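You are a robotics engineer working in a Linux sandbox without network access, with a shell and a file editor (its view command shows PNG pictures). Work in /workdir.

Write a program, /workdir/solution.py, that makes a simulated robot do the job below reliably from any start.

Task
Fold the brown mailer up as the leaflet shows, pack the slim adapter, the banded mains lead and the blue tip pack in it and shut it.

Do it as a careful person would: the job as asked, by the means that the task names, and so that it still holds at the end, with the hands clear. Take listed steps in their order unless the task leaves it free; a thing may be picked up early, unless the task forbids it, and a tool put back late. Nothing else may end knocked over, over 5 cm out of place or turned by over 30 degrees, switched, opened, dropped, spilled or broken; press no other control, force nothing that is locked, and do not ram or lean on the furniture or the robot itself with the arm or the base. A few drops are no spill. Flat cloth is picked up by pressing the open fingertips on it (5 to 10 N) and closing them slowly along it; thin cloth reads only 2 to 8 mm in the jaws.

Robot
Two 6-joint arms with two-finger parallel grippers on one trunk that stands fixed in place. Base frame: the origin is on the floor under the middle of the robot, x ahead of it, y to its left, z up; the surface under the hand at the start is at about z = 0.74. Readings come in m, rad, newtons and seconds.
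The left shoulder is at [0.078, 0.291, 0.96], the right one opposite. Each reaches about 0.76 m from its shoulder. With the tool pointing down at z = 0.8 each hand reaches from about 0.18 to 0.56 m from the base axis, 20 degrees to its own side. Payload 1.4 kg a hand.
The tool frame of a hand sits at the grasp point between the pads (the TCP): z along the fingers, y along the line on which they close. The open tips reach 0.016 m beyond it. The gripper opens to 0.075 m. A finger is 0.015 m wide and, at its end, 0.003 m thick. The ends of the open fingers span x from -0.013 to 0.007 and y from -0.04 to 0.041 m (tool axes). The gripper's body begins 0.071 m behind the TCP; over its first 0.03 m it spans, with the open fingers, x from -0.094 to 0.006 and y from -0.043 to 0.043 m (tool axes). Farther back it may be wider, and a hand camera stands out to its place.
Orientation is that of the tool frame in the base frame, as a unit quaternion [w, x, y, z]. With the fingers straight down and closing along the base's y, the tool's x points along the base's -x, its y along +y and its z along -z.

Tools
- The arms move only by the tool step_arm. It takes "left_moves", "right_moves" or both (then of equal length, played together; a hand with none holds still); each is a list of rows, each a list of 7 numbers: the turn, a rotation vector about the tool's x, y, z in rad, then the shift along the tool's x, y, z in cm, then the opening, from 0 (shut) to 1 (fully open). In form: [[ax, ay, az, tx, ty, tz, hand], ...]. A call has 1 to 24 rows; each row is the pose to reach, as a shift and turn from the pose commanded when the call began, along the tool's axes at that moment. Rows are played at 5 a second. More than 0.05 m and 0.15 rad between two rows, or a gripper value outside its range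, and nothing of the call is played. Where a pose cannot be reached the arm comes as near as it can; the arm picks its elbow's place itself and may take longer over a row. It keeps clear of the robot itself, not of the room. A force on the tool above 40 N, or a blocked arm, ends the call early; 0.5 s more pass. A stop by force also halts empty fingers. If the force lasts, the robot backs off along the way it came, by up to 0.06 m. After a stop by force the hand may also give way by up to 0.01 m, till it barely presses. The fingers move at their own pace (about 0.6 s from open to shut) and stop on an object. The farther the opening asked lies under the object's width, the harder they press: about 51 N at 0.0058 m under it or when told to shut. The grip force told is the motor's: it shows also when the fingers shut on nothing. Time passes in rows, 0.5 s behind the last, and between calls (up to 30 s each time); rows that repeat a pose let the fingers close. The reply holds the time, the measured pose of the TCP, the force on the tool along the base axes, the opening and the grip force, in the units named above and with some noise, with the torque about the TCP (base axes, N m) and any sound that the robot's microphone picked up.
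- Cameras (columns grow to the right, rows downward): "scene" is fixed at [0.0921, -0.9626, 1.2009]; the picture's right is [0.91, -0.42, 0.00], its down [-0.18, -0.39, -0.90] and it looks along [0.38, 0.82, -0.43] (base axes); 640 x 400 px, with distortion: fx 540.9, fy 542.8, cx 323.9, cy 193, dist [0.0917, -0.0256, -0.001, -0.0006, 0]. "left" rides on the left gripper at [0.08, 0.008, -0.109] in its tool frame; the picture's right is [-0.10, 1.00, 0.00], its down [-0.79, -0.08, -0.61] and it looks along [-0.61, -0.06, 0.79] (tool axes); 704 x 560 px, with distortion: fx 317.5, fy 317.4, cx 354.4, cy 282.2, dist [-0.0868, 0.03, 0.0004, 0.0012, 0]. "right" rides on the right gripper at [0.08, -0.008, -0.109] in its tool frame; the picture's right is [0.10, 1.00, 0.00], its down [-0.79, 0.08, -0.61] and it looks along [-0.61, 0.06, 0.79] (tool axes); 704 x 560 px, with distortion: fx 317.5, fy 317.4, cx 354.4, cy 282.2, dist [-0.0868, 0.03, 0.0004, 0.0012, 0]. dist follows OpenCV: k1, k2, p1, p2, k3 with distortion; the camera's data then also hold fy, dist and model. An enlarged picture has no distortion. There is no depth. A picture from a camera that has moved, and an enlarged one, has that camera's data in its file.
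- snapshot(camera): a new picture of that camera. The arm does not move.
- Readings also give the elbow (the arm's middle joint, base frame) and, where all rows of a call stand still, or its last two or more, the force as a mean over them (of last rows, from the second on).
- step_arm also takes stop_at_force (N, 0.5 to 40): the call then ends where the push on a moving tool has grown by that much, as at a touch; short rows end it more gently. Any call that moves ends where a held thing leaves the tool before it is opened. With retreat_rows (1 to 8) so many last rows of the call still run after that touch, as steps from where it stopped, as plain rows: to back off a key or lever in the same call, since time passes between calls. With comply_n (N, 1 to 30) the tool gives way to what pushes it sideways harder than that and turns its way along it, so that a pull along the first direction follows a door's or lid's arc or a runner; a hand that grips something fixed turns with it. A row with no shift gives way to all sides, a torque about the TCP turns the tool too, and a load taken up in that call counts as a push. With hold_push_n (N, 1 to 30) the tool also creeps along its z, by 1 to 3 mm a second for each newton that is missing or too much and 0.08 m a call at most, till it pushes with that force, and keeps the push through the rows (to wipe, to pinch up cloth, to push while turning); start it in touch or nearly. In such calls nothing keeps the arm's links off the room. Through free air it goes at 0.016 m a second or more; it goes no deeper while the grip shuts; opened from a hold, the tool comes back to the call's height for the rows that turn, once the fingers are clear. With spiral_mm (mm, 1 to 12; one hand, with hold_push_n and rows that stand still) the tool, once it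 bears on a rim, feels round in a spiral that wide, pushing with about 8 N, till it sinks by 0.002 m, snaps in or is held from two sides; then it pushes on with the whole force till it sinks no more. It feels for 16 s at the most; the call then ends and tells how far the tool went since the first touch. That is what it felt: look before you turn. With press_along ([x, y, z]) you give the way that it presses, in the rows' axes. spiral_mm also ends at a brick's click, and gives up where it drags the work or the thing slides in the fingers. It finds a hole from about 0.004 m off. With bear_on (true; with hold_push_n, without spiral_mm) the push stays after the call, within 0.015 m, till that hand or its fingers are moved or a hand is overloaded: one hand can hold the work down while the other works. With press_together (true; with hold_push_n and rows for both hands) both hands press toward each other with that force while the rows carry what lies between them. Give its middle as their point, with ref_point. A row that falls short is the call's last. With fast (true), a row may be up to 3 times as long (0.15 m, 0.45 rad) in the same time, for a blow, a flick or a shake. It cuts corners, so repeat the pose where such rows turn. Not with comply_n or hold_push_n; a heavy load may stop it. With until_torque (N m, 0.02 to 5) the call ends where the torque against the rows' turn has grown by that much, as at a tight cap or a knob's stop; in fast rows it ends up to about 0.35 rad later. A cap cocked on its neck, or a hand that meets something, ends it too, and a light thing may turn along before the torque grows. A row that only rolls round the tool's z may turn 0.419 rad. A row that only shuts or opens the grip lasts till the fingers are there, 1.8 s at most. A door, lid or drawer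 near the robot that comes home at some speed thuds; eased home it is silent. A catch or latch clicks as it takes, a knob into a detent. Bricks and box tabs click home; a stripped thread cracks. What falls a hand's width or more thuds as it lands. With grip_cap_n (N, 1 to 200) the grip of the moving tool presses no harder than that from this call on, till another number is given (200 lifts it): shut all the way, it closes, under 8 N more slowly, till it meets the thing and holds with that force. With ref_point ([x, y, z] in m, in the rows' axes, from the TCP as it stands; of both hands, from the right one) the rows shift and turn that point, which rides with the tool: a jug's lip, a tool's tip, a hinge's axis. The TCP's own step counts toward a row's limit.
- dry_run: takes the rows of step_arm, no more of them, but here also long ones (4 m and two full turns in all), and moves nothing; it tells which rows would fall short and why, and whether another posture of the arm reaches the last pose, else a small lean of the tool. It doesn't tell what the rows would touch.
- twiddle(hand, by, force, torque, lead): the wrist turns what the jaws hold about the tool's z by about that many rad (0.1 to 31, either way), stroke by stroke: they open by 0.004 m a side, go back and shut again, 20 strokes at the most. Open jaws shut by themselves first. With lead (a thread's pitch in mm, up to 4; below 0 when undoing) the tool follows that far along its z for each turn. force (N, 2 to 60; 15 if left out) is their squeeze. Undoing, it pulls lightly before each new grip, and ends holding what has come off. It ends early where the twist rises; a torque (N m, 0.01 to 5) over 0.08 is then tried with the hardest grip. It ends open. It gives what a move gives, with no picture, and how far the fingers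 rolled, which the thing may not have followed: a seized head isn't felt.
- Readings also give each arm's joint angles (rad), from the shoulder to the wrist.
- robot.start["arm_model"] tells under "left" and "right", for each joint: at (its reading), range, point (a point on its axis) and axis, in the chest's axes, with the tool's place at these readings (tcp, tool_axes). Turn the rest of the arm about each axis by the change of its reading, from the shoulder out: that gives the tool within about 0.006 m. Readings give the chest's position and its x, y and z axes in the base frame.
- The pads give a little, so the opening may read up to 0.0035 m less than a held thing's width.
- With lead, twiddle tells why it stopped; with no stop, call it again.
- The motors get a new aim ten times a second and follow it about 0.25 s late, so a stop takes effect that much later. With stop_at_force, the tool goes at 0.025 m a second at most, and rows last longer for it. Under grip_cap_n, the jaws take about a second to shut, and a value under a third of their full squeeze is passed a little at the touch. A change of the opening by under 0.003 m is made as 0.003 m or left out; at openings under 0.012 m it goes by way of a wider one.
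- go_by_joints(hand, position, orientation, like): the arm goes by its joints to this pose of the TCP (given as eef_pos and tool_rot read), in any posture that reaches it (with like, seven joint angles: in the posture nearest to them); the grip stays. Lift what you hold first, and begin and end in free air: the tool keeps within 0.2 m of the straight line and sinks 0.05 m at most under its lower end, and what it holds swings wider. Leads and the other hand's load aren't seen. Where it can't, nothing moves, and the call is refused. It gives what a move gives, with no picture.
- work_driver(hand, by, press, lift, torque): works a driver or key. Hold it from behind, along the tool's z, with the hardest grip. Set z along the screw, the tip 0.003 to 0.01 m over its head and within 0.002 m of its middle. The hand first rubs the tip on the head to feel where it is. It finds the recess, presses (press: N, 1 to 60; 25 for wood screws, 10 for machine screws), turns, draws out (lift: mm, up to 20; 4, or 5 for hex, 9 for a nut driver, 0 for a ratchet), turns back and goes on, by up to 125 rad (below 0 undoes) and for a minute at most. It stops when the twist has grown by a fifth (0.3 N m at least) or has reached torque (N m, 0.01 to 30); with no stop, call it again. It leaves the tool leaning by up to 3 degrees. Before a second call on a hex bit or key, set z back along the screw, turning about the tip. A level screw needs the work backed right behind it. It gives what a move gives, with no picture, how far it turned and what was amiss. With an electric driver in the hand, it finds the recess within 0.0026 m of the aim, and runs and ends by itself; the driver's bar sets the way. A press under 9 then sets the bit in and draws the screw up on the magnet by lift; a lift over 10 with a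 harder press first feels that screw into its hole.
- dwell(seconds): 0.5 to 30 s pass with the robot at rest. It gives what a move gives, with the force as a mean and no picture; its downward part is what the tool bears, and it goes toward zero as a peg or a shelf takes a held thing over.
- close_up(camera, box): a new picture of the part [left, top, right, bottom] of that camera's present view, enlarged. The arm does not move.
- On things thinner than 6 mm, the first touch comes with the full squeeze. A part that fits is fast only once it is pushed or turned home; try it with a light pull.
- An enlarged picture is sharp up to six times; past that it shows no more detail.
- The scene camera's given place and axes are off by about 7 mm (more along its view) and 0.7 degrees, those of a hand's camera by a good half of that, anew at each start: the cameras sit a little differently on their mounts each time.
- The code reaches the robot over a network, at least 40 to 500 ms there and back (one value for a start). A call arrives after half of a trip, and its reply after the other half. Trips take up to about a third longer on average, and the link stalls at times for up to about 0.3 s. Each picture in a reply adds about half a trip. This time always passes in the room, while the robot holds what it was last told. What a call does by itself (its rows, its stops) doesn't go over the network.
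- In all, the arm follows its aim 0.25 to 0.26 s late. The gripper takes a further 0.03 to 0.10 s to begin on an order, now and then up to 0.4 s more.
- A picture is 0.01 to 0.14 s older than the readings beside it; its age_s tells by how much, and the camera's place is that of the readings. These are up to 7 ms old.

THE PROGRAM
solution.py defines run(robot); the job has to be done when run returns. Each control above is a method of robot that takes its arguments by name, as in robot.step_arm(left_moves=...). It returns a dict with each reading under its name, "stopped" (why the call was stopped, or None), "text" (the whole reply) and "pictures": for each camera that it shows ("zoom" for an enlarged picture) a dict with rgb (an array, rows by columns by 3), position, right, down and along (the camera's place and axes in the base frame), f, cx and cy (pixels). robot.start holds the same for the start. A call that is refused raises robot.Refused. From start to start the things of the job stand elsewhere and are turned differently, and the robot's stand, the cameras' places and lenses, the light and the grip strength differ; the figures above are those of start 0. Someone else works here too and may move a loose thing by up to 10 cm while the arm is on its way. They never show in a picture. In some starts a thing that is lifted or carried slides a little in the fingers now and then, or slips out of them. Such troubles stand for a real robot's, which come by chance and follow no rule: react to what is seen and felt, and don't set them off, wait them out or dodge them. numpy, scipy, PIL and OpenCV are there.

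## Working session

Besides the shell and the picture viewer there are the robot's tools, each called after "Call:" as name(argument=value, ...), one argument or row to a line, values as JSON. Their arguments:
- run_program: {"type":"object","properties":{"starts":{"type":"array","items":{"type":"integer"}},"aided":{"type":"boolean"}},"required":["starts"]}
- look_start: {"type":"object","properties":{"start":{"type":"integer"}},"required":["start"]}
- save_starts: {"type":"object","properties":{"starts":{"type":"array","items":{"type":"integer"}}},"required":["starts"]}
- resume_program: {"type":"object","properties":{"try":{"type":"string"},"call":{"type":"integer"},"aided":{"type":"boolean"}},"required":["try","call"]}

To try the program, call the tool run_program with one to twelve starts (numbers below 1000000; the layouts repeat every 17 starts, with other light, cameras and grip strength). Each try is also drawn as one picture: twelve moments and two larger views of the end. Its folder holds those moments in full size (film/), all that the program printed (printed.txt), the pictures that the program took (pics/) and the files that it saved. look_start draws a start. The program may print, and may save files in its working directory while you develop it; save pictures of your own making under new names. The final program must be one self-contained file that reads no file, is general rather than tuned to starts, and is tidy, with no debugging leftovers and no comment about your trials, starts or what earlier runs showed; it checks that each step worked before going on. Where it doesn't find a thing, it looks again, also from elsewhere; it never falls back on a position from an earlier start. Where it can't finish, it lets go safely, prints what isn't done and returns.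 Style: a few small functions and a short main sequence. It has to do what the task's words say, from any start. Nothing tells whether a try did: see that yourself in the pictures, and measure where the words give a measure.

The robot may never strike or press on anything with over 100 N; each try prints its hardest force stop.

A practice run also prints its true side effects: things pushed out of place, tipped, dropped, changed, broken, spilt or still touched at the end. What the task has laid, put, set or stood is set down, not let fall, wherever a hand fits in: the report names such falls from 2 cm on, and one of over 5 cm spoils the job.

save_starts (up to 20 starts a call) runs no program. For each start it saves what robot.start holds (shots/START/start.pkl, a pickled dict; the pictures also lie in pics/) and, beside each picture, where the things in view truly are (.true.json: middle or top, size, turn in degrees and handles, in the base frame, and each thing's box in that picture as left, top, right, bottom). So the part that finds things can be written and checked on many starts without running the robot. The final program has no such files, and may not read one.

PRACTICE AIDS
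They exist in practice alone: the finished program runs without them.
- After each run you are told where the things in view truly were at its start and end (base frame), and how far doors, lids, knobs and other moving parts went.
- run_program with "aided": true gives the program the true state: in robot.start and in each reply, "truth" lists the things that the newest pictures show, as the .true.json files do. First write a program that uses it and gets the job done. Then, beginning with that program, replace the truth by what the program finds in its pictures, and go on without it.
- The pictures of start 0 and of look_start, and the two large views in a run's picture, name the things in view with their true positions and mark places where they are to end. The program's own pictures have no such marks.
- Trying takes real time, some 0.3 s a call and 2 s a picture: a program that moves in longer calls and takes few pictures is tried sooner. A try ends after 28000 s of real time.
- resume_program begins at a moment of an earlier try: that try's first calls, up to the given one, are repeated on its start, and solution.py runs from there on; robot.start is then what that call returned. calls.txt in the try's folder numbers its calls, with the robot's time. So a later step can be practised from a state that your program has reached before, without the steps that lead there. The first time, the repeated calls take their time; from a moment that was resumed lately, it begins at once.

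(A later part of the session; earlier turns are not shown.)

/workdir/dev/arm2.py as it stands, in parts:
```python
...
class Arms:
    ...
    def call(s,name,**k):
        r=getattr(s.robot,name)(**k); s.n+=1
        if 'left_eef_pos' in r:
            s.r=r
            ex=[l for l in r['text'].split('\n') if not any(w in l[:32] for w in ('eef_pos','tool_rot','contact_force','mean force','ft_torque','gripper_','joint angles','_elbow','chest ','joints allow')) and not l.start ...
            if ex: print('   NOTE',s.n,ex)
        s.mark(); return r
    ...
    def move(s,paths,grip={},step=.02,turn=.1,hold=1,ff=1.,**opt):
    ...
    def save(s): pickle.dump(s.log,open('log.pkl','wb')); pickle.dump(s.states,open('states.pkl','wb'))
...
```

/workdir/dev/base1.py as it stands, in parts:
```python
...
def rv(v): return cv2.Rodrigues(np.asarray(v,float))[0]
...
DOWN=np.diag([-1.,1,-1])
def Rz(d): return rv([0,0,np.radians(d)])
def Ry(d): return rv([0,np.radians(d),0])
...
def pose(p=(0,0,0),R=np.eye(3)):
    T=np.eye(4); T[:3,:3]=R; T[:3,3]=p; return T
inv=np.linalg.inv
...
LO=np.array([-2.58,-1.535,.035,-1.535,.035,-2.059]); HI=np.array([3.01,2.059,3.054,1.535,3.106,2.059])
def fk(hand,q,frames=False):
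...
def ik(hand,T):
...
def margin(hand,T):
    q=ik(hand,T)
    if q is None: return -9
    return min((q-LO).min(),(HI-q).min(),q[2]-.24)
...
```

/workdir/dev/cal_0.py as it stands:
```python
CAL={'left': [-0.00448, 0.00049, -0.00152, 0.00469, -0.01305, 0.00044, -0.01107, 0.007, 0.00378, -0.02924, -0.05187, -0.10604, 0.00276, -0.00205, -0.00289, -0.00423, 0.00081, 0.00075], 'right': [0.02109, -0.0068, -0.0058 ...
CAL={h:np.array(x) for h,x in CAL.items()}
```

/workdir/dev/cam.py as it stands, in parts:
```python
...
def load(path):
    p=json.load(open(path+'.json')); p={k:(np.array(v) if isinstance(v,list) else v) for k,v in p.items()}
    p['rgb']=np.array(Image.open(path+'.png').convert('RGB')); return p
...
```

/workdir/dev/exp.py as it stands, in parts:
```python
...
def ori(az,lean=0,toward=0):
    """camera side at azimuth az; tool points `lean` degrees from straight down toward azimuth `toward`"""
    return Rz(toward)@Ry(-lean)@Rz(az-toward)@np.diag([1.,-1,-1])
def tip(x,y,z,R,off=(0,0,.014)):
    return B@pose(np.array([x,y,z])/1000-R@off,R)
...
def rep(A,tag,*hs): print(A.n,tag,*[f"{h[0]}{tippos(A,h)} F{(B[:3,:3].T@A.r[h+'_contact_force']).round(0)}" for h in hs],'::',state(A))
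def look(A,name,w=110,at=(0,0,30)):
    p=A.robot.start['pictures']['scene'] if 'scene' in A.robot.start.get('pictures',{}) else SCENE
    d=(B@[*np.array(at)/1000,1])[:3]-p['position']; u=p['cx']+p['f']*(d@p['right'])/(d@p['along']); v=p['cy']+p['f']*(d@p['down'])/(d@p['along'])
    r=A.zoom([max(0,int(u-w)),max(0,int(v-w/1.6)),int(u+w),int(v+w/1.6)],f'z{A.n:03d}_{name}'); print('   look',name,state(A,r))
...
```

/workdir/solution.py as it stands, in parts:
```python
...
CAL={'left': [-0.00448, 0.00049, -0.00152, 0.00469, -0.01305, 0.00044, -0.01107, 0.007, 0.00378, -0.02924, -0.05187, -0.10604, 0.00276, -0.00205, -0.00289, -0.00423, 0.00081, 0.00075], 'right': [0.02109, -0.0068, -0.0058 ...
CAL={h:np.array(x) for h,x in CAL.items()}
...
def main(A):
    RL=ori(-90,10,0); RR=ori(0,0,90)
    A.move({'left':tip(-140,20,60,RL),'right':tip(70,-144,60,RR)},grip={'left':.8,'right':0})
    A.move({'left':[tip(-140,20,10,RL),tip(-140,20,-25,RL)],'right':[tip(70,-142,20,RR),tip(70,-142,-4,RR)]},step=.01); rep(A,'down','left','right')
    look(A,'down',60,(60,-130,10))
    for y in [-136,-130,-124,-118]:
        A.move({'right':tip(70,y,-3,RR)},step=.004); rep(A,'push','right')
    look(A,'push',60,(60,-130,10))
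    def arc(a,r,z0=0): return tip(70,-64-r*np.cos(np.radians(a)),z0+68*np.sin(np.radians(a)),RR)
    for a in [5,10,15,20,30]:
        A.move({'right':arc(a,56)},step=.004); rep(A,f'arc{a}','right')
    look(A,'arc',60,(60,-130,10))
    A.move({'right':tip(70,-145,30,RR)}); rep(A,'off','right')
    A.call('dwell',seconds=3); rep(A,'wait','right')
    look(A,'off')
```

Call:
run_program(
  starts=[0],
  aided=true,
)

```text
start 0: the program ran to its end; ended at 30 s after 17 calls; force stops 0; side effects: sample box left side is still touched; sample box left roll is still touched; picture: runs/008_start0/film.png
truly, at the start (base frame, m): brown mailer middle [0.366, -0.027, 0.741], turned -78.0 degrees; slim adapter middle [0.411, 0.278, 0.753], turned -7.0 degrees; brown mailer inside top [0.37, -0.026, 0.743], turned -78.0 degrees; banded mains lead middle [0.544, 0.354, 0.749], turned -165.0 degrees; blue tip pack middle [0.369, -0.336, 0.749], turned -59.0 degrees; brown mailer right front ear middle [0.299, -0.173, 0.741], turned to -0.0 degrees (shut 90.0, open 0.0); brown mailer right outer wall middle [0.395, -0.161, 0.741], turned to 0.0 degrees (shut 90.0, open 0.0); brown mailer front wall middle [0.27, -0.047, 0.741], turned to 0.0 degrees (shut 90.0, open 0.0); brown mailer left inner wall middle [0.321, 0.18, 0.741], turned to 0.0 degrees (shut 90.0, open 0.0); brown mailer left wall top middle [0.328, 0.144, 0.741], turned to 0.0 degrees (shut 90.0, open 0.0); brown mailer right wall top middle [0.403, -0.197, 0.741], turned to 0.0 degrees (shut 90.0, open 0.0); brown mailer left outer wall middle [0.336, 0.108, 0.741], turned to 0.0 degrees (shut 90.0, open 0.0); brown mailer left front ear middle [0.244, 0.079, 0.741], turned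 to -0.0 degrees (shut 90.0, open 0.0); brown mailer right inner wall middle [0.411, -0.233, 0.741], turned to 0.0 degrees (shut 90.0, open 0.0); brown mailer right back ear middle [0.488, -0.132, 0.741], turned to 0.0 degrees (shut 90.0, open 0.0); brown mailer left back ear middle [0.433, 0.12, 0.741], turned to 0.0 degrees (shut 90.0, open 0.0)
truly, at the end (base frame, m): brown mailer middle [0.366, -0.027, 0.742], turned -78.0 degrees; slim adapter middle [0.411, 0.278, 0.753], turned -7.0 degrees; brown mailer inside top [0.37, -0.026, 0.743], turned -78.0 degrees; banded mains lead middle [0.544, 0.354, 0.749], turned -165.0 degrees; blue tip pack middle [0.369, -0.336, 0.749], turned -59.0 degrees; brown mailer left outer wall middle [0.336, 0.107, 0.741], turned to -0.1 degrees (shut 90.0, open 0.0); brown mailer left wall top middle [0.328, 0.144, 0.741], turned to 1.2 degrees (shut 90.0, open 0.0); brown mailer left inner wall middle [0.321, 0.18, 0.742], turned to -0.0 degrees (shut 90.0, open 0.0); brown mailer left back ear middle [0.433, 0.12, 0.742], turned to -0.0 degrees (shut 90.0, open 0.0); brown mailer right front ear middle [0.299, -0.173, 0.742], turned to -0.0 degrees (shut 90.0, open 0.0); brown mailer front wall middle [0.27, -0.048, 0.742], turned to -0.0 degrees (shut 90.0, open 0.0); brown mailer left front ear middle [0.244, 0.078, 0.742], turned to -0.0 degrees (shut 90.0, open 0.0); brown mailer back wall middle [0.462, -0.006, 0.742], turned to 0.0 degrees (shut 90.0, open 0.0); brown mailer right outer wall middle [0.395, -0.161, 0.742], turned to -0.0 degrees (shut 90.0, open 0.0); brown mailer left lid wing middle [0.532, 0.13, 0.742], turned to -0.0 degrees (shut 90.0, open 0.0); brown mailer right wall top middle [0.403, -0.198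, 0.742], turned to -0.0 degrees (shut 90.0, open 0.0)
truly, parts that move: brown mailer right front ear turns from 90 (shut) to 0 (open) degrees: -0 at the start, -0 to -0 on the way, -0 at the end; brown mailer right outer wall turns from 90 (shut) to 0 (open) degrees: 0 at the start, 0 to 0 on the way, -0 at the end; brown mailer front wall turns from 90 (shut) to 0 (open) degrees: 0 at the start, 0 to 0 on the way, -0 at the end; brown mailer left inner wall turns from 90 (shut) to 0 (open) degrees: 0 at the start, 0 to 0 on the way, -0 at the end; brown mailer left wall top turns from 90 (shut) to 0 (open) degrees: 0 at the start, 0 to 1.2 on the way, 1.2 at the end; brown mailer right wall top turns from 90 (shut) to 0 (open) degrees: 0 at the start, 0 to 0 on the way, -0 at the end; brown mailer left outer wall turns from 90 (shut) to 0 (open) degrees: 0 at the start, -0.1 to 0 on the way, -0.1 at the end; brown mailer left front ear turns from 90 (shut) to 0 (open) degrees: -0 at the start, -0 to -0 on the way, -0 at the end
   NOTE 1 ["right hand out of reach, approached as far as the arm can: row 19 (row 19: the arm would meet the robot's body; short by 0.008 m and 0.07 rad)"]
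2 down l[-139.8   15.9    6.6] F[-4. -3. 28.] r[  72.3 -142.1    2.4] F[-0. -0.  1.] :: box 0,0,2 y-78 t0 | Ltop 1
   look down box 0,0,2 y-78 t0 | Ltop 1
4 push r[  70.9 -133.6    3.4] F[ 2. -3.  1.] :: box 0,0,2 y-78 t0 | Ltop 1
5 push r[  71.4 -128.3    4.3] F[ 1. -3.  1.] :: box 0,0,2 y-78 t0 | Ltop 1
6 push r[  72.4 -121.7    3.5] F[ 2. -4.  1.] :: box 0,0,2 y-78 t0 | Ltop 1
7 push r[  73.5 -115.8    3.9] F[ 1. -4.  1.] :: box 0,0,2 y-78 t0 | Ltop 1
   look push box 0,0,2 y-78 t0 | Ltop 1
9 arc5 r[  71.2 -113.5   15.6] F[ 1. -0. -3.] :: box 0,0,2 y-78 t0 | Ltop 1
10 arc10 r[  71.  -111.9   22.2] F[ 0.  1. -2.] :: box 0,0,2 y-78 t0 | Ltop 1
11 arc15 r[  71.2 -111.3   28.3] F[ 0. -1. -2.] :: box 0,0,2 y-78 t0 | Ltop 1
12 arc20 r[  71.7 -110.    34.6] F[ 0. -1. -2.] :: box 0,0,2 y-78 t0 | Ltop 1
13 arc30 r[  72.1 -107.5   44.4] F[-0. -1. -3.] :: box 0,0,2 y-78 t0 | Ltop 1
   look arc box 0,0,2 y-78 t0 | Ltop 1
15 off r[  70.  -140.3   40.8] F[-2.  3. -1.] :: box 0,0,2 y-78 t0 | Ltop 1
16 wait r[  69.7 -140.3   40.7] F[-2.  2. -2.] :: box 0,0,2 y-78 t0 | Ltop 1
   look off box 0,0,2 y-78 t0 | Ltop 1
```

```bash
cd /workdir; sed -i "s/    A.move({'left':tip(-140,20,60,RL),'right':tip(70,-144,60,RR)},grip={'left':.8,'right':0})/    A.move({'left':[tip(-140,20,150,RL),tip(-140,20,60,RL)],'right':[tip(100,-40,150,RR),tip(70,-142,60,RR)]},grip={'left':.8,'right':0})/; s/tip(-140,20,-25,RL)/tip(-140,20,-15,RL)/" solution.py
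```

```text
(no output)
```

Call:
run_program(
  starts=[0],
  aided=true,
)

```text
start 0: the program ran to its end; ended at 32 s after 18 calls; force stops 0; side effects: none; picture: runs/009_start0/film.png
truly, at the start (base frame, m): brown mailer middle [0.366, -0.027, 0.741], turned -78.0 degrees; slim adapter middle [0.411, 0.278, 0.753], turned -7.0 degrees; brown mailer inside top [0.37, -0.026, 0.743], turned -78.0 degrees; banded mains lead middle [0.544, 0.354, 0.749], turned -165.0 degrees; blue tip pack middle [0.369, -0.336, 0.749], turned -59.0 degrees; brown mailer right front ear middle [0.299, -0.173, 0.741], turned to -0.0 degrees (shut 90.0, open 0.0); brown mailer right outer wall middle [0.395, -0.161, 0.741], turned to 0.0 degrees (shut 90.0, open 0.0); brown mailer front wall middle [0.27, -0.047, 0.741], turned to 0.0 degrees (shut 90.0, open 0.0); brown mailer left inner wall middle [0.321, 0.18, 0.741], turned to 0.0 degrees (shut 90.0, open 0.0); brown mailer left wall top middle [0.328, 0.144, 0.741], turned to 0.0 degrees (shut 90.0, open 0.0); brown mailer right wall top middle [0.403, -0.197, 0.741], turned to 0.0 degrees (shut 90.0, open 0.0); brown mailer left outer wall middle [0.336, 0.108, 0.741], turned to 0.0 degrees (shut 90.0, open 0.0); brown mailer left front ear middle [0.244, 0.079, 0.741], turned to -0.0 degrees (shut 90.0, open 0.0); brown mailer right inner wall middle [0.411, -0.233, 0.741], turned to 0.0 degrees (shut 90.0, open 0.0); brown mailer right back ear middle [0.488, -0.132, 0.741], turned to 0.0 degrees (shut 90.0, open 0.0); brown mailer left back ear middle [0.433, 0.12, 0.741], turned to 0.0 degrees (shut 90.0, open 0.0)
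truly, at the end (base frame, m): brown mailer middle [0.366, -0.027, 0.741], turned -78.0 degrees; slim adapter middle [0.411, 0.278, 0.753], turned -7.0 degrees; brown mailer inside top [0.37, -0.026, 0.743], turned -78.0 degrees; banded mains lead middle [0.544, 0.354, 0.749], turned -165.0 degrees; blue tip pack middle [0.369, -0.336, 0.749], turned -59.0 degrees; brown mailer left outer wall middle [0.336, 0.108, 0.741], turned to 0.0 degrees (shut 90.0, open 0.0); brown mailer left wall top middle [0.328, 0.144, 0.741], turned to 0.0 degrees (shut 90.0, open 0.0); brown mailer left inner wall middle [0.321, 0.18, 0.741], turned to 0.0 degrees (shut 90.0, open 0.0); brown mailer left back ear middle [0.433, 0.12, 0.741], turned to 0.0 degrees (shut 90.0, open 0.0); brown mailer right front ear middle [0.299, -0.173, 0.741], turned to -0.0 degrees (shut 90.0, open 0.0); brown mailer front wall middle [0.27, -0.047, 0.741], turned to 0.0 degrees (shut 90.0, open 0.0); brown mailer left front ear middle [0.244, 0.079, 0.741], turned to -0.0 degrees (shut 90.0, open 0.0); brown mailer back wall middle [0.462, -0.006, 0.741], turned to -0.0 degrees (shut 90.0, open 0.0); brown mailer right outer wall middle [0.395, -0.161, 0.741], turned to 0.0 degrees (shut 90.0, open 0.0); brown mailer left lid wing middle [0.531, 0.13, 0.741], turned to 0.0 degrees (shut 90.0, open 0.0); brown mailer right wall top middle [0.403, -0.197, 0.741], turned to 0.0 degrees (shut 90.0, open 0.0)
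truly, parts that move: brown mailer right front ear turns from 90 (shut) to 0 (open) degrees: -0 at the start, -0 to -0 on the way, -0 at the end; brown mailer right outer wall turns from 90 (shut) to 0 (open) degrees: 0 at the start, 0 to 0 on the way, 0 at the end; brown mailer front wall turns from 90 (shut) to 0 (open) degrees: 0 at the start, 0 to 0 on the way, 0 at the end; brown mailer left inner wall turns from 90 (shut) to 0 (open) degrees: 0 at the start, 0 to 0 on the way, 0 at the end; brown mailer left wall top turns from 90 (shut) to 0 (open) degrees: 0 at the start, 0 to 0 on the way, 0 at the end; brown mailer right wall top turns from 90 (shut) to 0 (open) degrees: 0 at the start, 0 to 0 on the way, 0 at the end; brown mailer left outer wall turns from 90 (shut) to 0 (open) degrees: 0 at the start, 0 to 0 on the way, 0 at the end; brown mailer left front ear turns from 90 (shut) to 0 (open) degrees: -0 at the start, -0 to -0 on the way, -0 at the end
   NOTE 3 ["right hand out of reach, approached as far as the arm can: row 5 (row 5: the arm would meet the robot's body; short by 0.005 m and 0.0 rad)"]
3 down l[-140.7   17.6   16.5] F[1. 0. 2.] r[  70.2 -143.7   30.8] F[0. 1. 2.] :: box 0,0,1 y-78 t0
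   look down box 0,0,1 y-78 t0
5 push r[  67.6 -135.6   31.3] F[ 2. -3.  1.] :: box 0,0,1 y-78 t0
6 push r[  68.9 -129.3   31.1] F[ 2. -4.  0.] :: box 0,0,1 y-78 t0
7 push r[  67.8 -123.9   30.9] F[ 1. -3.  0.] :: box 0,0,1 y-78 t0
8 push r[  68.3 -118.4   30.7] F[ 3. -3.  0.] :: box 0,0,1 y-78 t0
   look push box 0,0,1 y-78 t0
10 arc5 r[  64.4 -115.    43.9] F[ 0.  0. -3.] :: box 0,0,1 y-78 t0
11 arc10 r[  65.4 -114.    51.2] F[-1. -0. -3.] :: box 0,0,1 y-78 t0
12 arc15 r[  65.3 -113.3   55.4] F[-0. -0. -3.] :: box 0,0,1 y-78 t0
13 arc20 r[  64.4 -111.3   62.2] F[-1.  0. -2.] :: box 0,0,1 y-78 t0
14 arc30 r[  65.4 -108.8   71.5] F[-1. -1. -3.] :: box 0,0,1 y-78 t0
   look arc box 0,0,1 y-78 t0
16 off r[  66.8 -143.1   68.4] F[-2.  2. -0.] :: box 0,0,1 y-78 t0
17 wait r[  66.5 -143.1   68.3] F[-1.  3. -1.] :: box 0,0,1 y-78 t0
   look off box 0,0,1 y-78 t0
```

```bash
cd /workdir; cat >> dev/exp.py <<'EOF'
def sync(A):
    """blank frame from the truth"""
    global B
    T={t['name']:t for t in A.r['truth']}; m=T['brown mailer']; yaw=np.radians(m['yaw'])
    for a,b in [('left outer wall','right outer wall')]:
        a,b='brown mailer '+a,'brown mailer '+b
        if a in T and b in T:
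            d=np.array(T[b]['pivot'])-T[a]['pivot']; yaw=np.arctan2(d[1],d[0])
    B=pose([*m['centre'][:2],.740],rv([0,0,yaw])); print('   B',m['centre'],np.degrees(yaw).round(1))
def run(robot):
    A=Arms(robot,CAL,STATE)
    try:
        sync(A); main(A)
    finally: A.save()
EOF
cat > dev/mk.sh <<'EOF'
#!/bin/bash
# usage: mk.sh [run call]
cd /workdir
( cat dev/base1.py dev/arm2.py dev/cal_0.py
if [ -n "$1" ]; then python3 -c "
import pickle,glob
st=pickle.load(open(glob.glob('runs/$1*/states.pkl')[0],'rb'))[$2]
print('STATE=pickle.loads(%r)'%pickle.dumps(st))"; else echo STATE=None; fi
cat dev/exp.py - ) > solution.py
EOF
dev/mk.sh <<'EOF'
def main(A):
    global B
    RL=ori(-90,0,0); RR=ori(0,0,90)
    A.move({'left':[tip(0,0,150,RL),tip(0,0,40,RL)],'right':[pose([.3,-.3,.95],DOWN)]*2},grip={'left':1,'right':0})
    A.move({'left':[tip(0,0,10,RL),tip(0,0,-15,RL)]},step=.01); rep(A,'down','left')
    B=pose([.41,.01,.74],Rz(-90))
    A.move({'left':tip(0,0,-15,RL)},step=.005,turn=.03); rep(A,'drag','left')
    A.move({'left':tip(0,0,40,RL)},step=.01); rep(A,'up','left')
    sync(A)
    RL=ori(-90,10,0)
    A.move({'left':[tip(-140,20,60,RL),tip(-140,20,40,RL)],'right':[tip(100,-40,150,RR),tip(70,-142,60,RR)]},grip={'left':.8,'right':0})
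    A.move({'left':[tip(-140,20,10,RL),tip(-140,20,-15,RL)],'right':[tip(70,-142,20,RR),tip(70,-142,-4,RR)]},step=.01); rep(A,'down','left','right')
    look(A,'down',60,(60,-130,10))
    for y in [-136,-130,-124,-118]:
        A.move({'right':tip(70,y,-3,RR)},step=.004); rep(A,'push','right')
    look(A,'push',60,(60,-130,10))
    def arc(a,r,z0=0): return tip(70,-64-r*np.cos(np.radians(a)),z0+68*np.sin(np.radians(a)),RR)
    for a in [5,10,15,20,30]:
        A.move({'right':arc(a,56)},step=.004); rep(A,f'arc{a}','right')
    look(A,'arc',60,(60,-130,10))
    A.move({'right':tip(70,-145,30,RR)}); rep(A,'off','right')
    A.call('dwell',seconds=3); rep(A,'wait','right')
    look(A,'off')
EOF
```

```text
(no output)
```

Call:
run_program(
  starts=[0],
  aided=true,
)

```text
start 0: the program ran to its end; ended at 45 s after 22 calls; force stops 0; side effects: sample box left side is still touched; sample box left roll is still touched; picture: runs/010_start0/film.png
truly, at the start (base frame, m): brown mailer middle [0.366, -0.027, 0.741], turned -78.0 degrees; slim adapter middle [0.411, 0.278, 0.753], turned -7.0 degrees; brown mailer inside top [0.37, -0.026, 0.743], turned -78.0 degrees; banded mains lead middle [0.544, 0.354, 0.749], turned -165.0 degrees; blue tip pack middle [0.369, -0.336, 0.749], turned -59.0 degrees; brown mailer right front ear middle [0.299, -0.173, 0.741], turned to -0.0 degrees (shut 90.0, open 0.0); brown mailer right outer wall middle [0.395, -0.161, 0.741], turned to 0.0 degrees (shut 90.0, open 0.0); brown mailer front wall middle [0.27, -0.047, 0.741], turned to 0.0 degrees (shut 90.0, open 0.0); brown mailer left inner wall middle [0.321, 0.18, 0.741], turned to 0.0 degrees (shut 90.0, open 0.0); brown mailer left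 wall top middle [0.328, 0.144, 0.741], turned to 0.0 degrees (shut 90.0, open 0.0); brown mailer right wall top middle [0.403, -0.197, 0.741], turned to 0.0 degrees (shut 90.0, open 0.0); brown mailer left outer wall middle [0.336, 0.108, 0.741], turned to 0.0 degrees (shut 90.0, open 0.0); brown mailer left front ear middle [0.244, 0.079, 0.741], turned to -0.0 degrees (shut 90.0, open 0.0); brown mailer right inner wall middle [0.411, -0.233, 0.741], turned to 0.0 degrees (shut 90.0, open 0.0); brown mailer right back ear middle [0.488, -0.132, 0.741], turned to 0.0 degrees (shut 90.0, open 0.0); brown mailer left back ear middle [0.433, 0.12, 0.741], turned to 0.0 degrees (shut 90.0, open 0.0)
truly, at the end (base frame, m): brown mailer middle [0.388, -0.01, 0.742], turned -80.0 degrees; slim adapter middle [0.411, 0.278, 0.753], turned -7.0 degrees; brown mailer inside top [0.392, -0.009, 0.743], turned -80.0 degrees; banded mains lead middle [0.544, 0.354, 0.749], turned -165.0 degrees; blue tip pack middle [0.369, -0.336, 0.749], turned -59.0 degrees; brown mailer left outer wall middle [0.364, 0.126, 0.741], turned to -0.1 degrees (shut 90.0, open 0.0); brown mailer left wall top middle [0.358, 0.162, 0.741], turned to 0.8 degrees (shut 90.0, open 0.0); brown mailer left inner wall middle [0.351, 0.199, 0.742], turned to -0.0 degrees (shut 90.0, open 0.0); brown mailer left back ear middle [0.461, 0.134, 0.742], turned to 0.0 degrees (shut 90.0, open 0.0); brown mailer right front ear middle [0.315, -0.153, 0.742], turned to 0.0 degrees (shut 90.0, open 0.0); brown mailer front wall middle [0.292, -0.027, 0.742], turned to 0.1 degrees (shut 90.0, open 0.0); brown mailer left front ear middle [0.27, 0.1, 0.742], turned to -0.0 degrees (shut 90.0, open 0.0); brown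 mailer back wall middle [0.485, 0.007, 0.741], turned to 0.0 degrees (shut 90.0, open 0.0); brown mailer right outer wall middle [0.412, -0.145, 0.742], turned to 0.0 degrees (shut 90.0, open 0.0); brown mailer left lid wing middle [0.56, 0.14, 0.742], turned to 0.0 degrees (shut 90.0, open 0.0); brown mailer right wall top middle [0.419, -0.182, 0.742], turned to -0.0 degrees (shut 90.0, open 0.0)
truly, parts that move: brown mailer right front ear turns from 90 (shut) to 0 (open) degrees: -0 at the start, -0 to -0 on the way, 0 at the end; brown mailer right outer wall turns from 90 (shut) to 0 (open) degrees: 0 at the start, 0 to 0 on the way, 0 at the end; brown mailer front wall turns from 90 (shut) to 0 (open) degrees: 0 at the start, 0 to 0.1 on the way, 0.1 at the end; brown mailer left inner wall turns from 90 (shut) to 0 (open) degrees: 0 at the start, 0 to 0 on the way, -0 at the end; brown mailer left wall top turns from 90 (shut) to 0 (open) degrees: 0 at the start, 0 to 0.8 on the way, 0.8 at the end; brown mailer right wall top turns from 90 (shut) to 0 (open) degrees: 0 at the start, 0 to 0 on the way, -0 at the end; brown mailer left outer wall turns from 90 (shut) to 0 (open) degrees: 0 at the start, -0.1 to 0 on the way, -0.1 at the end; brown mailer left front ear turns from 90 (shut) to 0 (open) degrees: -0 at the start, -0 to -0 on the way, -0 at the end
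   B [0.366, -0.027, 0.741] -77.7
2 down l[-0.7 -0.8  2.2] F[-2. -0. 11.] :: box 0,0,1 y-78 t0
3 drag l[ 10.1 -12.6   3. ] F[-2. -8.  6.] :: box 21,-23,1 y-80 t0
4 up l[-1.   2.5 39.3] F[ 1.  1. -3.] :: box 20,-22,1 y-80 t0
   B [0.388, -0.01, 0.741] -79.9
7 down l[-140.4   17.9    7.3] F[-2. -1. 17.] r[  72.5 -147.1   -2. ] F[ 1.  0. 12.] :: box -0,0,2 y-80 t0 | Ltop 1
   look down box -0,0,2 y-80 t0 | Ltop 1
9 push r[  75.  -145.3   -1.6] F[ 3. -5.  3.] :: box -0,0,2 y-80 t0 | Ltop 1
10 push r[  75.7 -144.7   -1.3] F[ 2. -6.  5.] :: box -0,0,2 y-80 t0 | Ltop 1
11 push r[  75.8 -141.3   -1.2] F[ 2. -5.  5.] :: box -0,0,2 y-80 t0 | Ltop 1
12 push r[  75.6 -138.8   -1.3] F[ 2. -7.  5.] :: box -0,0,2 y-80 t0 | Ltop 1
   look push box -0,0,2 y-80 t0 | Ltop 1
14 arc5 r[  67.  -126.7    9.8] F[-0. -0. -2.] :: box -0,0,2 y-80 t0 | Ltop 1
15 arc10 r[  65.1 -124.3   13.7] F[ 0.  0. -3.] :: box -0,0,2 y-80 t0 | Ltop 1
16 arc15 r[  63.2 -120.5   19.2] F[ 0. -1. -2.] :: box -0,0,2 y-80 t0 | Ltop 1
17 arc20 r[  62.8 -119.1   24.5] F[ 0. -2. -2.] :: box -0,0,2 y-80 t0 | Ltop 1
18 arc30 r[  63.7 -114.    35.7] F[-0. -0. -3.] :: box -0,0,2 y-80 t0 | Ltop 1
   look arc box -0,0,2 y-80 t0 | Ltop 1
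20 off r[  66.1 -148.8   31.4] F[-2.  3. -1.] :: box -0,0,2 y-80 t0 | Ltop 1
21 wait r[  65.8 -148.7   31.4] F[-1.  2. -2.] :: box -0,0,2 y-80 t0 | Ltop 1
   look off box -0,0,2 y-80 t0 | Ltop 1
```

```bash
cd /workdir; cat runs/010_start0/calls.txt | head -8; dev/mk.sh 010 6 <<'EOF'
def main(A):
    RL=ori(-90,10,0); RR=ori(0,0,90)
    A.move({'left':[tip(-140,20,10,RL),tip(-140,20,-15,RL)],'right':[tip(70,-137,20,RR),tip(70,-137,3,RR)]},step=.005); rep(A,'down','left','right')
    for z in [1,-1]:
        A.move({'right':tip(70,-137,z,RR)},step=.004); rep(A,'down','right')
    for y in [-130,-122,-114,-106]:
        A.move({'right':tip(70,y,-2,RR)},step=.004); rep(A,'push','right')
    look(A,'push',60,(60,-130,10))
    def arc(a,r,z0=-2): return tip(70,-64-r*np.cos(np.radians(a)),z0+68*np.sin(np.radians(a)),RR)
    for a in [2,4,7,10,15,20,30]:
        A.move({'right':arc(a,44)},step=.004); rep(A,f'arc{a}','right')
    look(A,'arc',60,(60,-130,10))
    A.move({'right':tip(70,-145,30,RR)}); rep(A,'off','right')
    A.call('dwell',seconds=3); rep(A,'wait','right')
    look(A,'off')
EOF
```

```text
1 4.6 s step_arm
2 7.1 s step_arm
3 10.7 s step_arm
4 13.0 s step_arm
5 18.8 s step_arm
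6 20.1 s step_arm
7 22.6 s step_arm
8 23.0 s close_up
```

Call:
resume_program(
  try="010_start0",
  call=6,
  aided=true,
)

```text
start 0: the program ran to its end; ended at 52 s after 19 calls; force stops 0; side effects: sample box left side is still touched; sample box left roll is still touched; picture: runs/011_start0/film.png
truly, at the start (base frame, m): brown mailer middle [0.366, -0.027, 0.741], turned -78.0 degrees; slim adapter middle [0.411, 0.278, 0.753], turned -7.0 degrees; brown mailer inside top [0.37, -0.026, 0.743], turned -78.0 degrees; banded mains lead middle [0.544, 0.354, 0.749], turned -165.0 degrees; blue tip pack middle [0.369, -0.336, 0.749], turned -59.0 degrees; brown mailer right front ear middle [0.299, -0.173, 0.741], turned to -0.0 degrees (shut 90.0, open 0.0); brown mailer right outer wall middle [0.395, -0.161, 0.741], turned to 0.0 degrees (shut 90.0, open 0.0); brown mailer front wall middle [0.27, -0.047, 0.741], turned to 0.0 degrees (shut 90.0, open 0.0); brown mailer left inner wall middle [0.321, 0.18, 0.741], turned to 0.0 degrees (shut 90.0, open 0.0); brown mailer left wall top middle [0.328, 0.144, 0.741], turned to 0.0 degrees (shut 90.0, open 0.0); brown mailer right wall top middle [0.403, -0.197, 0.741], turned to 0.0 degrees (shut 90.0, open 0.0); brown mailer left outer wall middle [0.336, 0.108, 0.741], turned to 0.0 degrees (shut 90.0, open 0.0); brown mailer left front ear middle [0.244, 0.079, 0.741], turned to -0.0 degrees (shut 90.0, open 0.0); brown mailer right inner wall middle [0.411, -0.233, 0.741], turned to 0.0 degrees (shut 90.0, open 0.0); brown mailer right back ear middle [0.488, -0.132, 0.741], turned to 0.0 degrees (shut 90.0, open 0.0); brown mailer left back ear middle [0.433, 0.12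, 0.741], turned to 0.0 degrees (shut 90.0, open 0.0)
truly, at the end (base frame, m): brown mailer middle [0.394, -0.011, 0.742], turned -78.0 degrees; slim adapter middle [0.411, 0.278, 0.753], turned -7.0 degrees; brown mailer inside top [0.398, -0.01, 0.743], turned -78.0 degrees; banded mains lead middle [0.544, 0.354, 0.749], turned -165.0 degrees; blue tip pack middle [0.369, -0.336, 0.749], turned -59.0 degrees; brown mailer left outer wall middle [0.366, 0.124, 0.741], turned to 0.0 degrees (shut 90.0, open 0.0); brown mailer left wall top middle [0.358, 0.16, 0.742], turned to 2.0 degrees (shut 90.0, open 0.0); brown mailer left inner wall middle [0.351, 0.196, 0.743], turned to -0.0 degrees (shut 90.0, open 0.0); brown mailer left back ear middle [0.462, 0.135, 0.742], turned to 1.3 degrees (shut 90.0, open 0.0); brown mailer front wall middle [0.299, -0.031, 0.742], turned to 1.0 degrees (shut 90.0, open 0.0); brown mailer right front ear middle [0.326, -0.157, 0.743], turned to -0.0 degrees (shut 90.0, open 0.0); brown mailer left front ear middle [0.273, 0.095, 0.743], turned to 1.1 degrees (shut 90.0, open 0.0); brown mailer back wall middle [0.49, 0.01, 0.742], turned to -0.0 degrees (shut 90.0, open 0.0); brown mailer right outer wall middle [0.423, -0.145, 0.745], turned to 4.0 degrees (shut 90.0, open 0.0); brown mailer left lid wing middle [0.561, 0.145, 0.742], turned to 1.1 degrees (shut 90.0, open 0.0); brown mailer right wall top middle [0.43, -0.182, 0.747], turned to 2.3 degrees (shut 90.0, open 0.0)
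truly, parts that move: brown mailer right front ear turns from 90 (shut) to 0 (open) degrees: -0 at the start, -0 to -0 on the way, -0 at the end; brown mailer right outer wall turns from 90 (shut) to 0 (open) degrees: 0 at the start, 0 to 4 on the way, 4 at the end; brown mailer front wall turns from 90 (shut) to 0 (open) degrees: 0 at the start, 0 to 1.9 on the way, 1 at the end; brown mailer left inner wall turns from 90 (shut) to 0 (open) degrees: 0 at the start, 0 to 0 on the way, -0 at the end; brown mailer left wall top turns from 90 (shut) to 0 (open) degrees: 0 at the start, 0 to 5.3 on the way, 2 at the end; brown mailer right wall top turns from 90 (shut) to 0 (open) degrees: 0 at the start, 0 to 2.3 on the way, 2.3 at the end; brown mailer left outer wall turns from 90 (shut) to 0 (open) degrees: 0 at the start, -0.1 to 2.2 on the way, 0 at the end; brown mailer left front ear turns from 90 (shut) to 0 (open) degrees: -0 at the start, -0 to 1.1 on the way, 1.1 at the end
   B [0.388, -0.01, 0.741] -79.9
7 down l[-140.    18.2    7.1] F[-2. -2. 18.] r[  70.3 -139.4    1.4] F[-0. -0.  1.] :: box -0,0,2 y-80 t0 | Ltop 1
8 down r[  70.9 -139.7   -0.9] F[0. 0. 2.] :: box -0,0,2 y-80 t0 | Ltop 1
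9 down r[  69.6 -138.7   -1.9] F[-0.  1.  4.] :: box -0,0,2 y-80 t0 | Ltop 1
10 push r[  71.2 -137.6   -1.6] F[ 2. -3.  1.] :: box -0,0,2 y-80 t0 | Ltop 1
11 push r[  72.2 -133.4   -1.4] F[ 2. -4.  4.] :: box -0,0,2 y-80 t0 | Ltop 1
12 push r[  72.4 -132.3   -1.3] F[ 2. -6.  4.] :: box -0,0,2 y-80 t0 | Ltop 1
13 push r[  73.3 -131.4   -1.3] F[ 2. -8.  5.] :: box -0,0,2 y-80 t0 | Ltop 1
   look push box -0,0,2 y-80 t0 | Ltop 1
15 arc2 r[  72.9 -130.4    1.6] F[-4.  2. -3.] :: box 0,1,2 y-80 t0 | Ltop 1 | Fwall 1
16 arc4 r[  73.5 -129.6    2.1] F[-2. -0. -2.] :: box 0,1,2 y-80 t0 | Ltop 1 | Fwall 1
17 arc7 r[  74.4 -128.4    5. ] F[ 1. -2. -4.] :: box 0,2,3 y-79 t1 | Ltop 1 | Fwall 1
18 arc10 r[  74.9 -127.1    9.2] F[ 1. -2. -3.] :: box 1,3,6 y-79 t2 | Lout 0 | Ltop 2 | Fwall 1
19 arc15 r[  75.4 -125.7   14.4] F[ 1. -4. -3.] :: box 1,4,10 y-79 t3 | Lout 1 | Ltop 3 | Fwall 1 | LBear 0
20 arc20 r[  75.7 -124.9   20.5] F[-0. -3. -3.] :: box 1,4,14 y-79 t5 | Lout 1 | Ltop 4 | Fwall 2 | LBear 1 | LFear 0
21 arc30 r[  75.9 -122.6   31.5] F[ 1. -3. -3.] :: box 0,6,21 y-78 t7 | Lout 2 | Ltop 5 | Fwall 2 | LBear 1 | LFear 1
   look arc box 0,6,21 y-78 t7 | Lout 2 | Ltop 5 | Fwall 2 | LBear 1 | LFear 1
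23 off r[  64.6 -148.3   32.5] F[-3.  4. -1.] :: box 2,6,2 y-78 t0 | Ltop 2 | LBear 1 | Fwall 1 | LFear 1 | Rout 4 | Llidwing 1 | Rtop 2
24 wait r[  64.3 -148.3   32.6] F[-2.  3. -2.] :: box 2,6,2 y-78 t0 | Ltop 2 | LBear 1 | Fwall 1 | LFear 1 | Rout 4 | Llidwing 1 | Rtop 2
   look off box 2,6,2 y-78 t0 | Ltop 2 | LBear 1 | Fwall 1 | LFear 1 | Rout 4 | Llidwing 1 | Rtop 2
```

```bash
cd /workdir/dev; python3 -c "import matplotlib; print(matplotlib.__version__)"; cat > geo.py <<'EOF'
from base1 import *
from scipy.spatial import ConvexHull, cKDTree
def box(x,y,z): return np.array([[a,b,c] for a in x for b in y for c in z],float)
def cyl(a,b,r,n=12):
    a=np.array(a,float);b=np.array(b,float); d=(b-a)/np.linalg.norm(b-a); u=np.cross(d,[.3,.5,.8]); u/=np.linalg.norm(u); v=np.cross(d,u)
    c=[r*(np.cos(t)*u+np.sin(t)*v) for t in np.arange(n)*2*np.pi/n]; return np.vstack([a+c,b+c])
def finger(s,w):
    def sl(z,x0,t): return [[6.5,0,z],[6.5,t,z],[x0,0,z],[x0,min(t,4),z],[max(x0,-20),t,z]]
    L=[sl(15,-6,2),sl(-13,-30,6.5),sl(-37,-50,15),sl(-55,-80,22),sl(-58,-97,22),sl(-72,-97,23)]
    return [np.array(a+b,float)*[1,s,1]+[0,s*w,0] for a,b in zip(L[:-1],L[1:])]
def hand_parts(g):
    w=37.5*g
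    return finger(1,w)+finger(-1,w)+[box((-94,6),(-43,43),(-101,-71)),cyl((-44,0,-100),(-44,0,-197),29),box((-90,-70),(-14,14),(-130,-100)),box((78,102),(-13,13),(-132,-108)),cyl((-20,0,-135),(85,0,-120),6,6)]
def tf(T,P): return P@T[:3,:3].T+T[:3,3]
def arm_parts(h,T,g):
    q=ik(h,T)
    P=[tf(T,p/1000) for p in hand_parts(g)]
    if q is None: return P
    F=fk(h,q,True)
    P+=[tf(F[3],cyl((38,0,-74),(97,0,-74),31)/1000),tf(F[3],cyl((0,-34,0),(0,34,0),33)/1000),tf(F[3],box((-28,70),(-28,28),(-42,-30))/1000),cyl(tf(F[2],np.array([.03,0,.06])),F[3][:3,3],.028),cyl(F[1][:3,3],F[2][:3,3],.035)]
    return P
def cloud(parts,d=.005):
    out=[]
    for P in parts:
        H=ConvexHull(P,qhull_options='QJ')
        for a,b,c in P[H.simplices]:
            n=int(max(np.linalg.norm(b-a),np.linalg.norm(c-a),np.linalg.norm(c-b))/d)+1
            i,j=np.meshgrid(np.arange(n+1),np.arange(n+1)); k=i+j<=n
            out.append(a+i[k,None]/n*(b-a)+j[k,None]/n*(c-a))
    X=np.vstack(out); _,i=np.unique(np.round(X/d*1.5),axis=0,return_index=True); return X[i]
def gjk(P,Q):
    """distance of two convex hulls (Gilbert / Frank-Wolfe with line search)"""
    x=P.mean(0)-Q.mean(0); lo=0
    for _ in range(60):
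        s=P[np.argmin(P@x)]-Q[np.argmax(Q@x)]; n=np.linalg.norm(x)
        if n<1e-4: return 0.
        lo=max(lo,s@x/n)
        if n-lo<3e-4: break
        d=s-x; x=x+np.clip(-(x@d)/(d@d),0,1)*d
    return max(lo,n-.002) if lo>0 else max(0,n-.002)
def gap(PA,PB):
    c=[]
    for i,P in enumerate(PA):
        for j,Q in enumerate(PB):
            c.append((np.linalg.norm(np.maximum(0,np.maximum(P.min(0)-Q.max(0),Q.min(0)-P.max(0)))),i,j))
    best=(9,0,0)
    for b,i,j in sorted(c):
        if b>=best[0]: break
        best=min(best,(gjk(PA[i],PB[j]),i,j))
    return best
NAMES=['f+']*5+['f-']*5+['body','motor','box','cam','boom','j5','j4','brk','fore','upper']
PLATE=[box((-.2,.16),(-.42,.42),(.78,.86))]
PAN={'base':(None,None,[(-103,-64),(103,-64),(103,64),(-103,64)]),
 'F':('base',((0,-64),(-1,0)),[(-100,-64),(100,-64),(100,-132),(-100,-132)]),
 'B':('base',((0,64),(1,0)),[(-100,64),(100,64),(100,132),(-100,132)]),
 'lid':('B',((0,132),(1,0)),[(-92,132),(92,132),(92,256),(-92,256)]),
 'tuck':('lid',((0,256),(1,0)),[(-88,256),(88,256),(88,297),(85,309),(78,316),(67,318.5),(-67,318.5),(-78,316),(-85,309),(-88,297)])}
for n,s in(('R',1),('L',-1)):
    m=lambda P:[(s*x,y) for x,y in P]
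    ear=[(100,67.5),(156,67.5),(160,71),(160,114),(135,127.5),(100,130)]
    PAN[n+'F']=('F',((100*s,0),(0,-s)),m([(x,-y) for x,y in ear])); PAN[n+'B']=('B',((100*s,0),(0,-s)),m(ear))
    PAN[n+'out']=('base',((103.2*s,0),(0,-s)),m([(103.2,-65.5),(171.3,-65.5),(171.3,65.5),(103.2,65.5)]))
    PAN[n+'top']=(n+'out',((171.3*s,0),(0,-s)),m([(171.3,-61.5),(178.2,-61.3),(178.2,61.3),(171.3,61.5)]))
    PAN[n+'in']=(n+'top',((178.2*s,0),(0,-s)),m([(178.2,-61.3),(244.3,-58.5),(244.3,58.5),(178.2,61.3)]))
    PAN[n+'wing']=('lid',((91.9*s,0),(0,-s)),m([(92,136),(105,138),(117,145),(130,157),(142,173),(151.5,188),(151.5,229),(92,250)]))
def panel_T(ang):
    T={}
    for n,(par,hg,_) in PAN.items():
        if par is None: T[n]=np.eye(4); continue
        o=pose([hg[0][0]/1000,hg[0][1]/1000,.0015]); T[n]=T[par]@o@pose(R=rv(np.radians(ang.get(n,0))*np.array([*hg[1],0.])))@inv(o)
    return T
def panels(B,ang):
    T=panel_T(ang); return {n:tf(B@T[n],np.array([[x,y,z] for z in(0,3) for x,y in P[2]])/1000) for n,P in PAN.items()}
def render(items,eye,at,f=1500,size=(640,480)):
    z=np.array(at,float)-eye; z/=np.linalg.norm(z); x=np.cross(z,[0,0,1] if abs(z[2])<.99 else [1,0,0]); x/=np.linalg.norm(x); R=np.stack([x,np.cross(z,x),z],1)
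    im=np.full((size[1],size[0],3),225,np.uint8); Z=np.zeros(im.shape[:2])
    for P,col in items:
        H=ConvexHull(P,qhull_options='QJ'); Y=(P-eye)@R; uv=Y[:,:2]/Y[:,2:]*f+np.array(size)/2
        for sidx,eq in zip(H.simplices,H.equations):
            if eq[:3]@eye+eq[3]<=0: continue
            t=uv[sidx]; x0,y0=np.maximum(np.floor(t.min(0)).astype(int),0); x1,y1=np.minimum(np.ceil(t.max(0)).astype(int)+1,size)
            if x1<=x0 or y1<=y0: continue
            M=np.c_[t,np.ones(3)]
            if abs(np.linalg.det(M))<1e-6: continue
            U,V=np.meshgrid(np.arange(x0,x1),np.arange(y0,y1)); w=np.stack([U,V,U*0+1],-1)@inv(M); iz=w@(1/Y[sidx,2]); k=(w.min(-1)>=-1e-6)&(iz>Z[y0:y1,x0:x1])
            Z[y0:y1,x0:x1][k]=iz[k]; im[y0:y1,x0:x1][k]=np.array(col)*(.55+.45*abs(eq[:3]@[.25,.45,.86]))
    return im
def scene(B,ang,hands):
    it=[(P,(225,175,110) if n!='base' else (190,150,100)) for n,P in panels(B,ang).items()]
    for h,(T,g) in hands.items(): it+=[(P,(90,120,200) if h=='left' else (200,90,90)) for P in arm_parts(h,T,g)]
    return it
def check(B,ang,hands,tag=''):
    A={h:arm_parts(h,T,g) for h,(T,g) in hands.items()}; s=tag+' '; PP=panels(B,ang)
    for h,(T,g) in hands.items():
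        q=ik(h,T); s+=f"{h[0]}: m{margin(h,T):.2f}"
        if q is not None and margin(h,T)<.25: s+=f"(j{np.argmin(np.minimum(q-LO,HI-q))+1})"
        d=gap(A[h][:-1],PLATE); s+=f" plate {d[0]*1000:.0f}" if d[0]<.03 else ''
        lo=min((p[:,2].min(),NAMES[i]) for i,p in enumerate(A[h]) if i>9); s+=f" low {lo[1]} {(lo[0]-.74)*1000:.0f}" if lo[0]<.765 else ''
        for n,P in PP.items():
            d=gap(A[h][:16],[P])
            if d[0]<.008: s+=f" {n}:{d[0]*1000:.0f}/{NAMES[d[1]]}{d[1]%5 if d[1]<10 else ''}"
        s+='; '
    if len(A)==2: d=gap(A['left'],A['right']); s+=f"arms {d[0]*1000:.0f} {NAMES[d[1]]}-{NAMES[d[2]]}"
    print(s)
def ori(az,lean=0,toward=0): return Rz(toward)@Ry(-lean)@Rz(az-toward)@np.diag([1.,-1,-1])
def tipB(B,x,y,z,R,off=(0,0,.014)): return B@pose(np.array([x,y,z])/1000-R@off,R)
EOF
python3 - <<'EOF'
from geo import *
B=pose([0,0,.74],Rz(-90)); tip=lambda *a:tipB(B,*a)
far=pose([2,0,.74])
for az,lean,x in [(-90,0,109),(0,0,128),(-90,30,20),(0,30,33)]:
    check(far,{},{'left':(tip(-50,350,30,ori(-90)),0),'right':(tip(x,350,30,ori(az,lean,180)),0)})
for az,lean,y in [(0,0,207),(0,15,232),(0,30,259),(-90,0,172),(-90,20,307),(-45,0,195)]:
    check(far,{},{'right':(tip(50,y,10,ori(az,lean,90)),0)})
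B=pose([.388,-.01,.74],Rz(-80))
for RL,xl,RR,xr in [(ori(180,30,0),0,ori(0,20,180),50),(ori(180,35,0),0,ori(0,30,180),40),(ori(-135,35,20),0,ori(0,30,180),40),(ori(-90,35,0),0,ori(0,30,180),40)]:
    H={'left':(tip(xl,-30,3,RL),0),'right':(tip(xr,-135,0,RR),0)}; check(B,{},H)
    H={'left':(tip(xl,-10,3,RL),0),'right':(tip(xr,-40,55,RR),0)}; check(B,{'F':115},H)
EOF
```

```text
 l: m0.74; r: m0.82; arms 6 j5-j5
 l: m0.74; r: m0.88; arms 1 j5-j5
 l: m0.74; r: m1.09; arms 7 j5-j5
 l: m0.74; r: m1.02; arms 0 body-f+
 r: m0.97; 
 r: m0.88 plate 29; 
 r: m0.82 plate 26; 
 r: m0.81 plate 28; 
 r: m0.93 plate 26; 
 r: m0.96 plate 22; 
 l: m1.12 base:2/f-0; r: m0.70 F:2/f-0; arms 10 box-j5
 l: m1.19 base:3/f-0 F:3/f-3; r: m0.94 F:0/f+0; arms 0 body-f+
 l: m1.03 base:1/f-0; r: m0.62 F:3/f-0; arms 19 body-body
 l: m1.10 base:2/f-0 F:3/f-4; r: m0.93 F:0/f+0; arms 0 body-f+
 l: m0.96 base:2/f+0; r: m0.62 F:3/f-0; arms 32 body-body
 l: m1.03 base:2/f+0 F:0/f-2; r: m0.93 F:0/f+0; arms 8 body-body
 l: m1.07 base:4/f+0; r: m0.62 F:3/f-0; arms 51 cam-f-
 l: m1.08 base:3/f+0; r: m0.93 F:0/f+0; arms 44 body-f-Traceback (most recent call last):
  File "<string>", line 1, in <module>
    import matplotlib; print(matplotlib.__version__)
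    ^^^^^^^^^^^^^^^^^
ModuleNotFoundError: No module named 'matplotlib'
```

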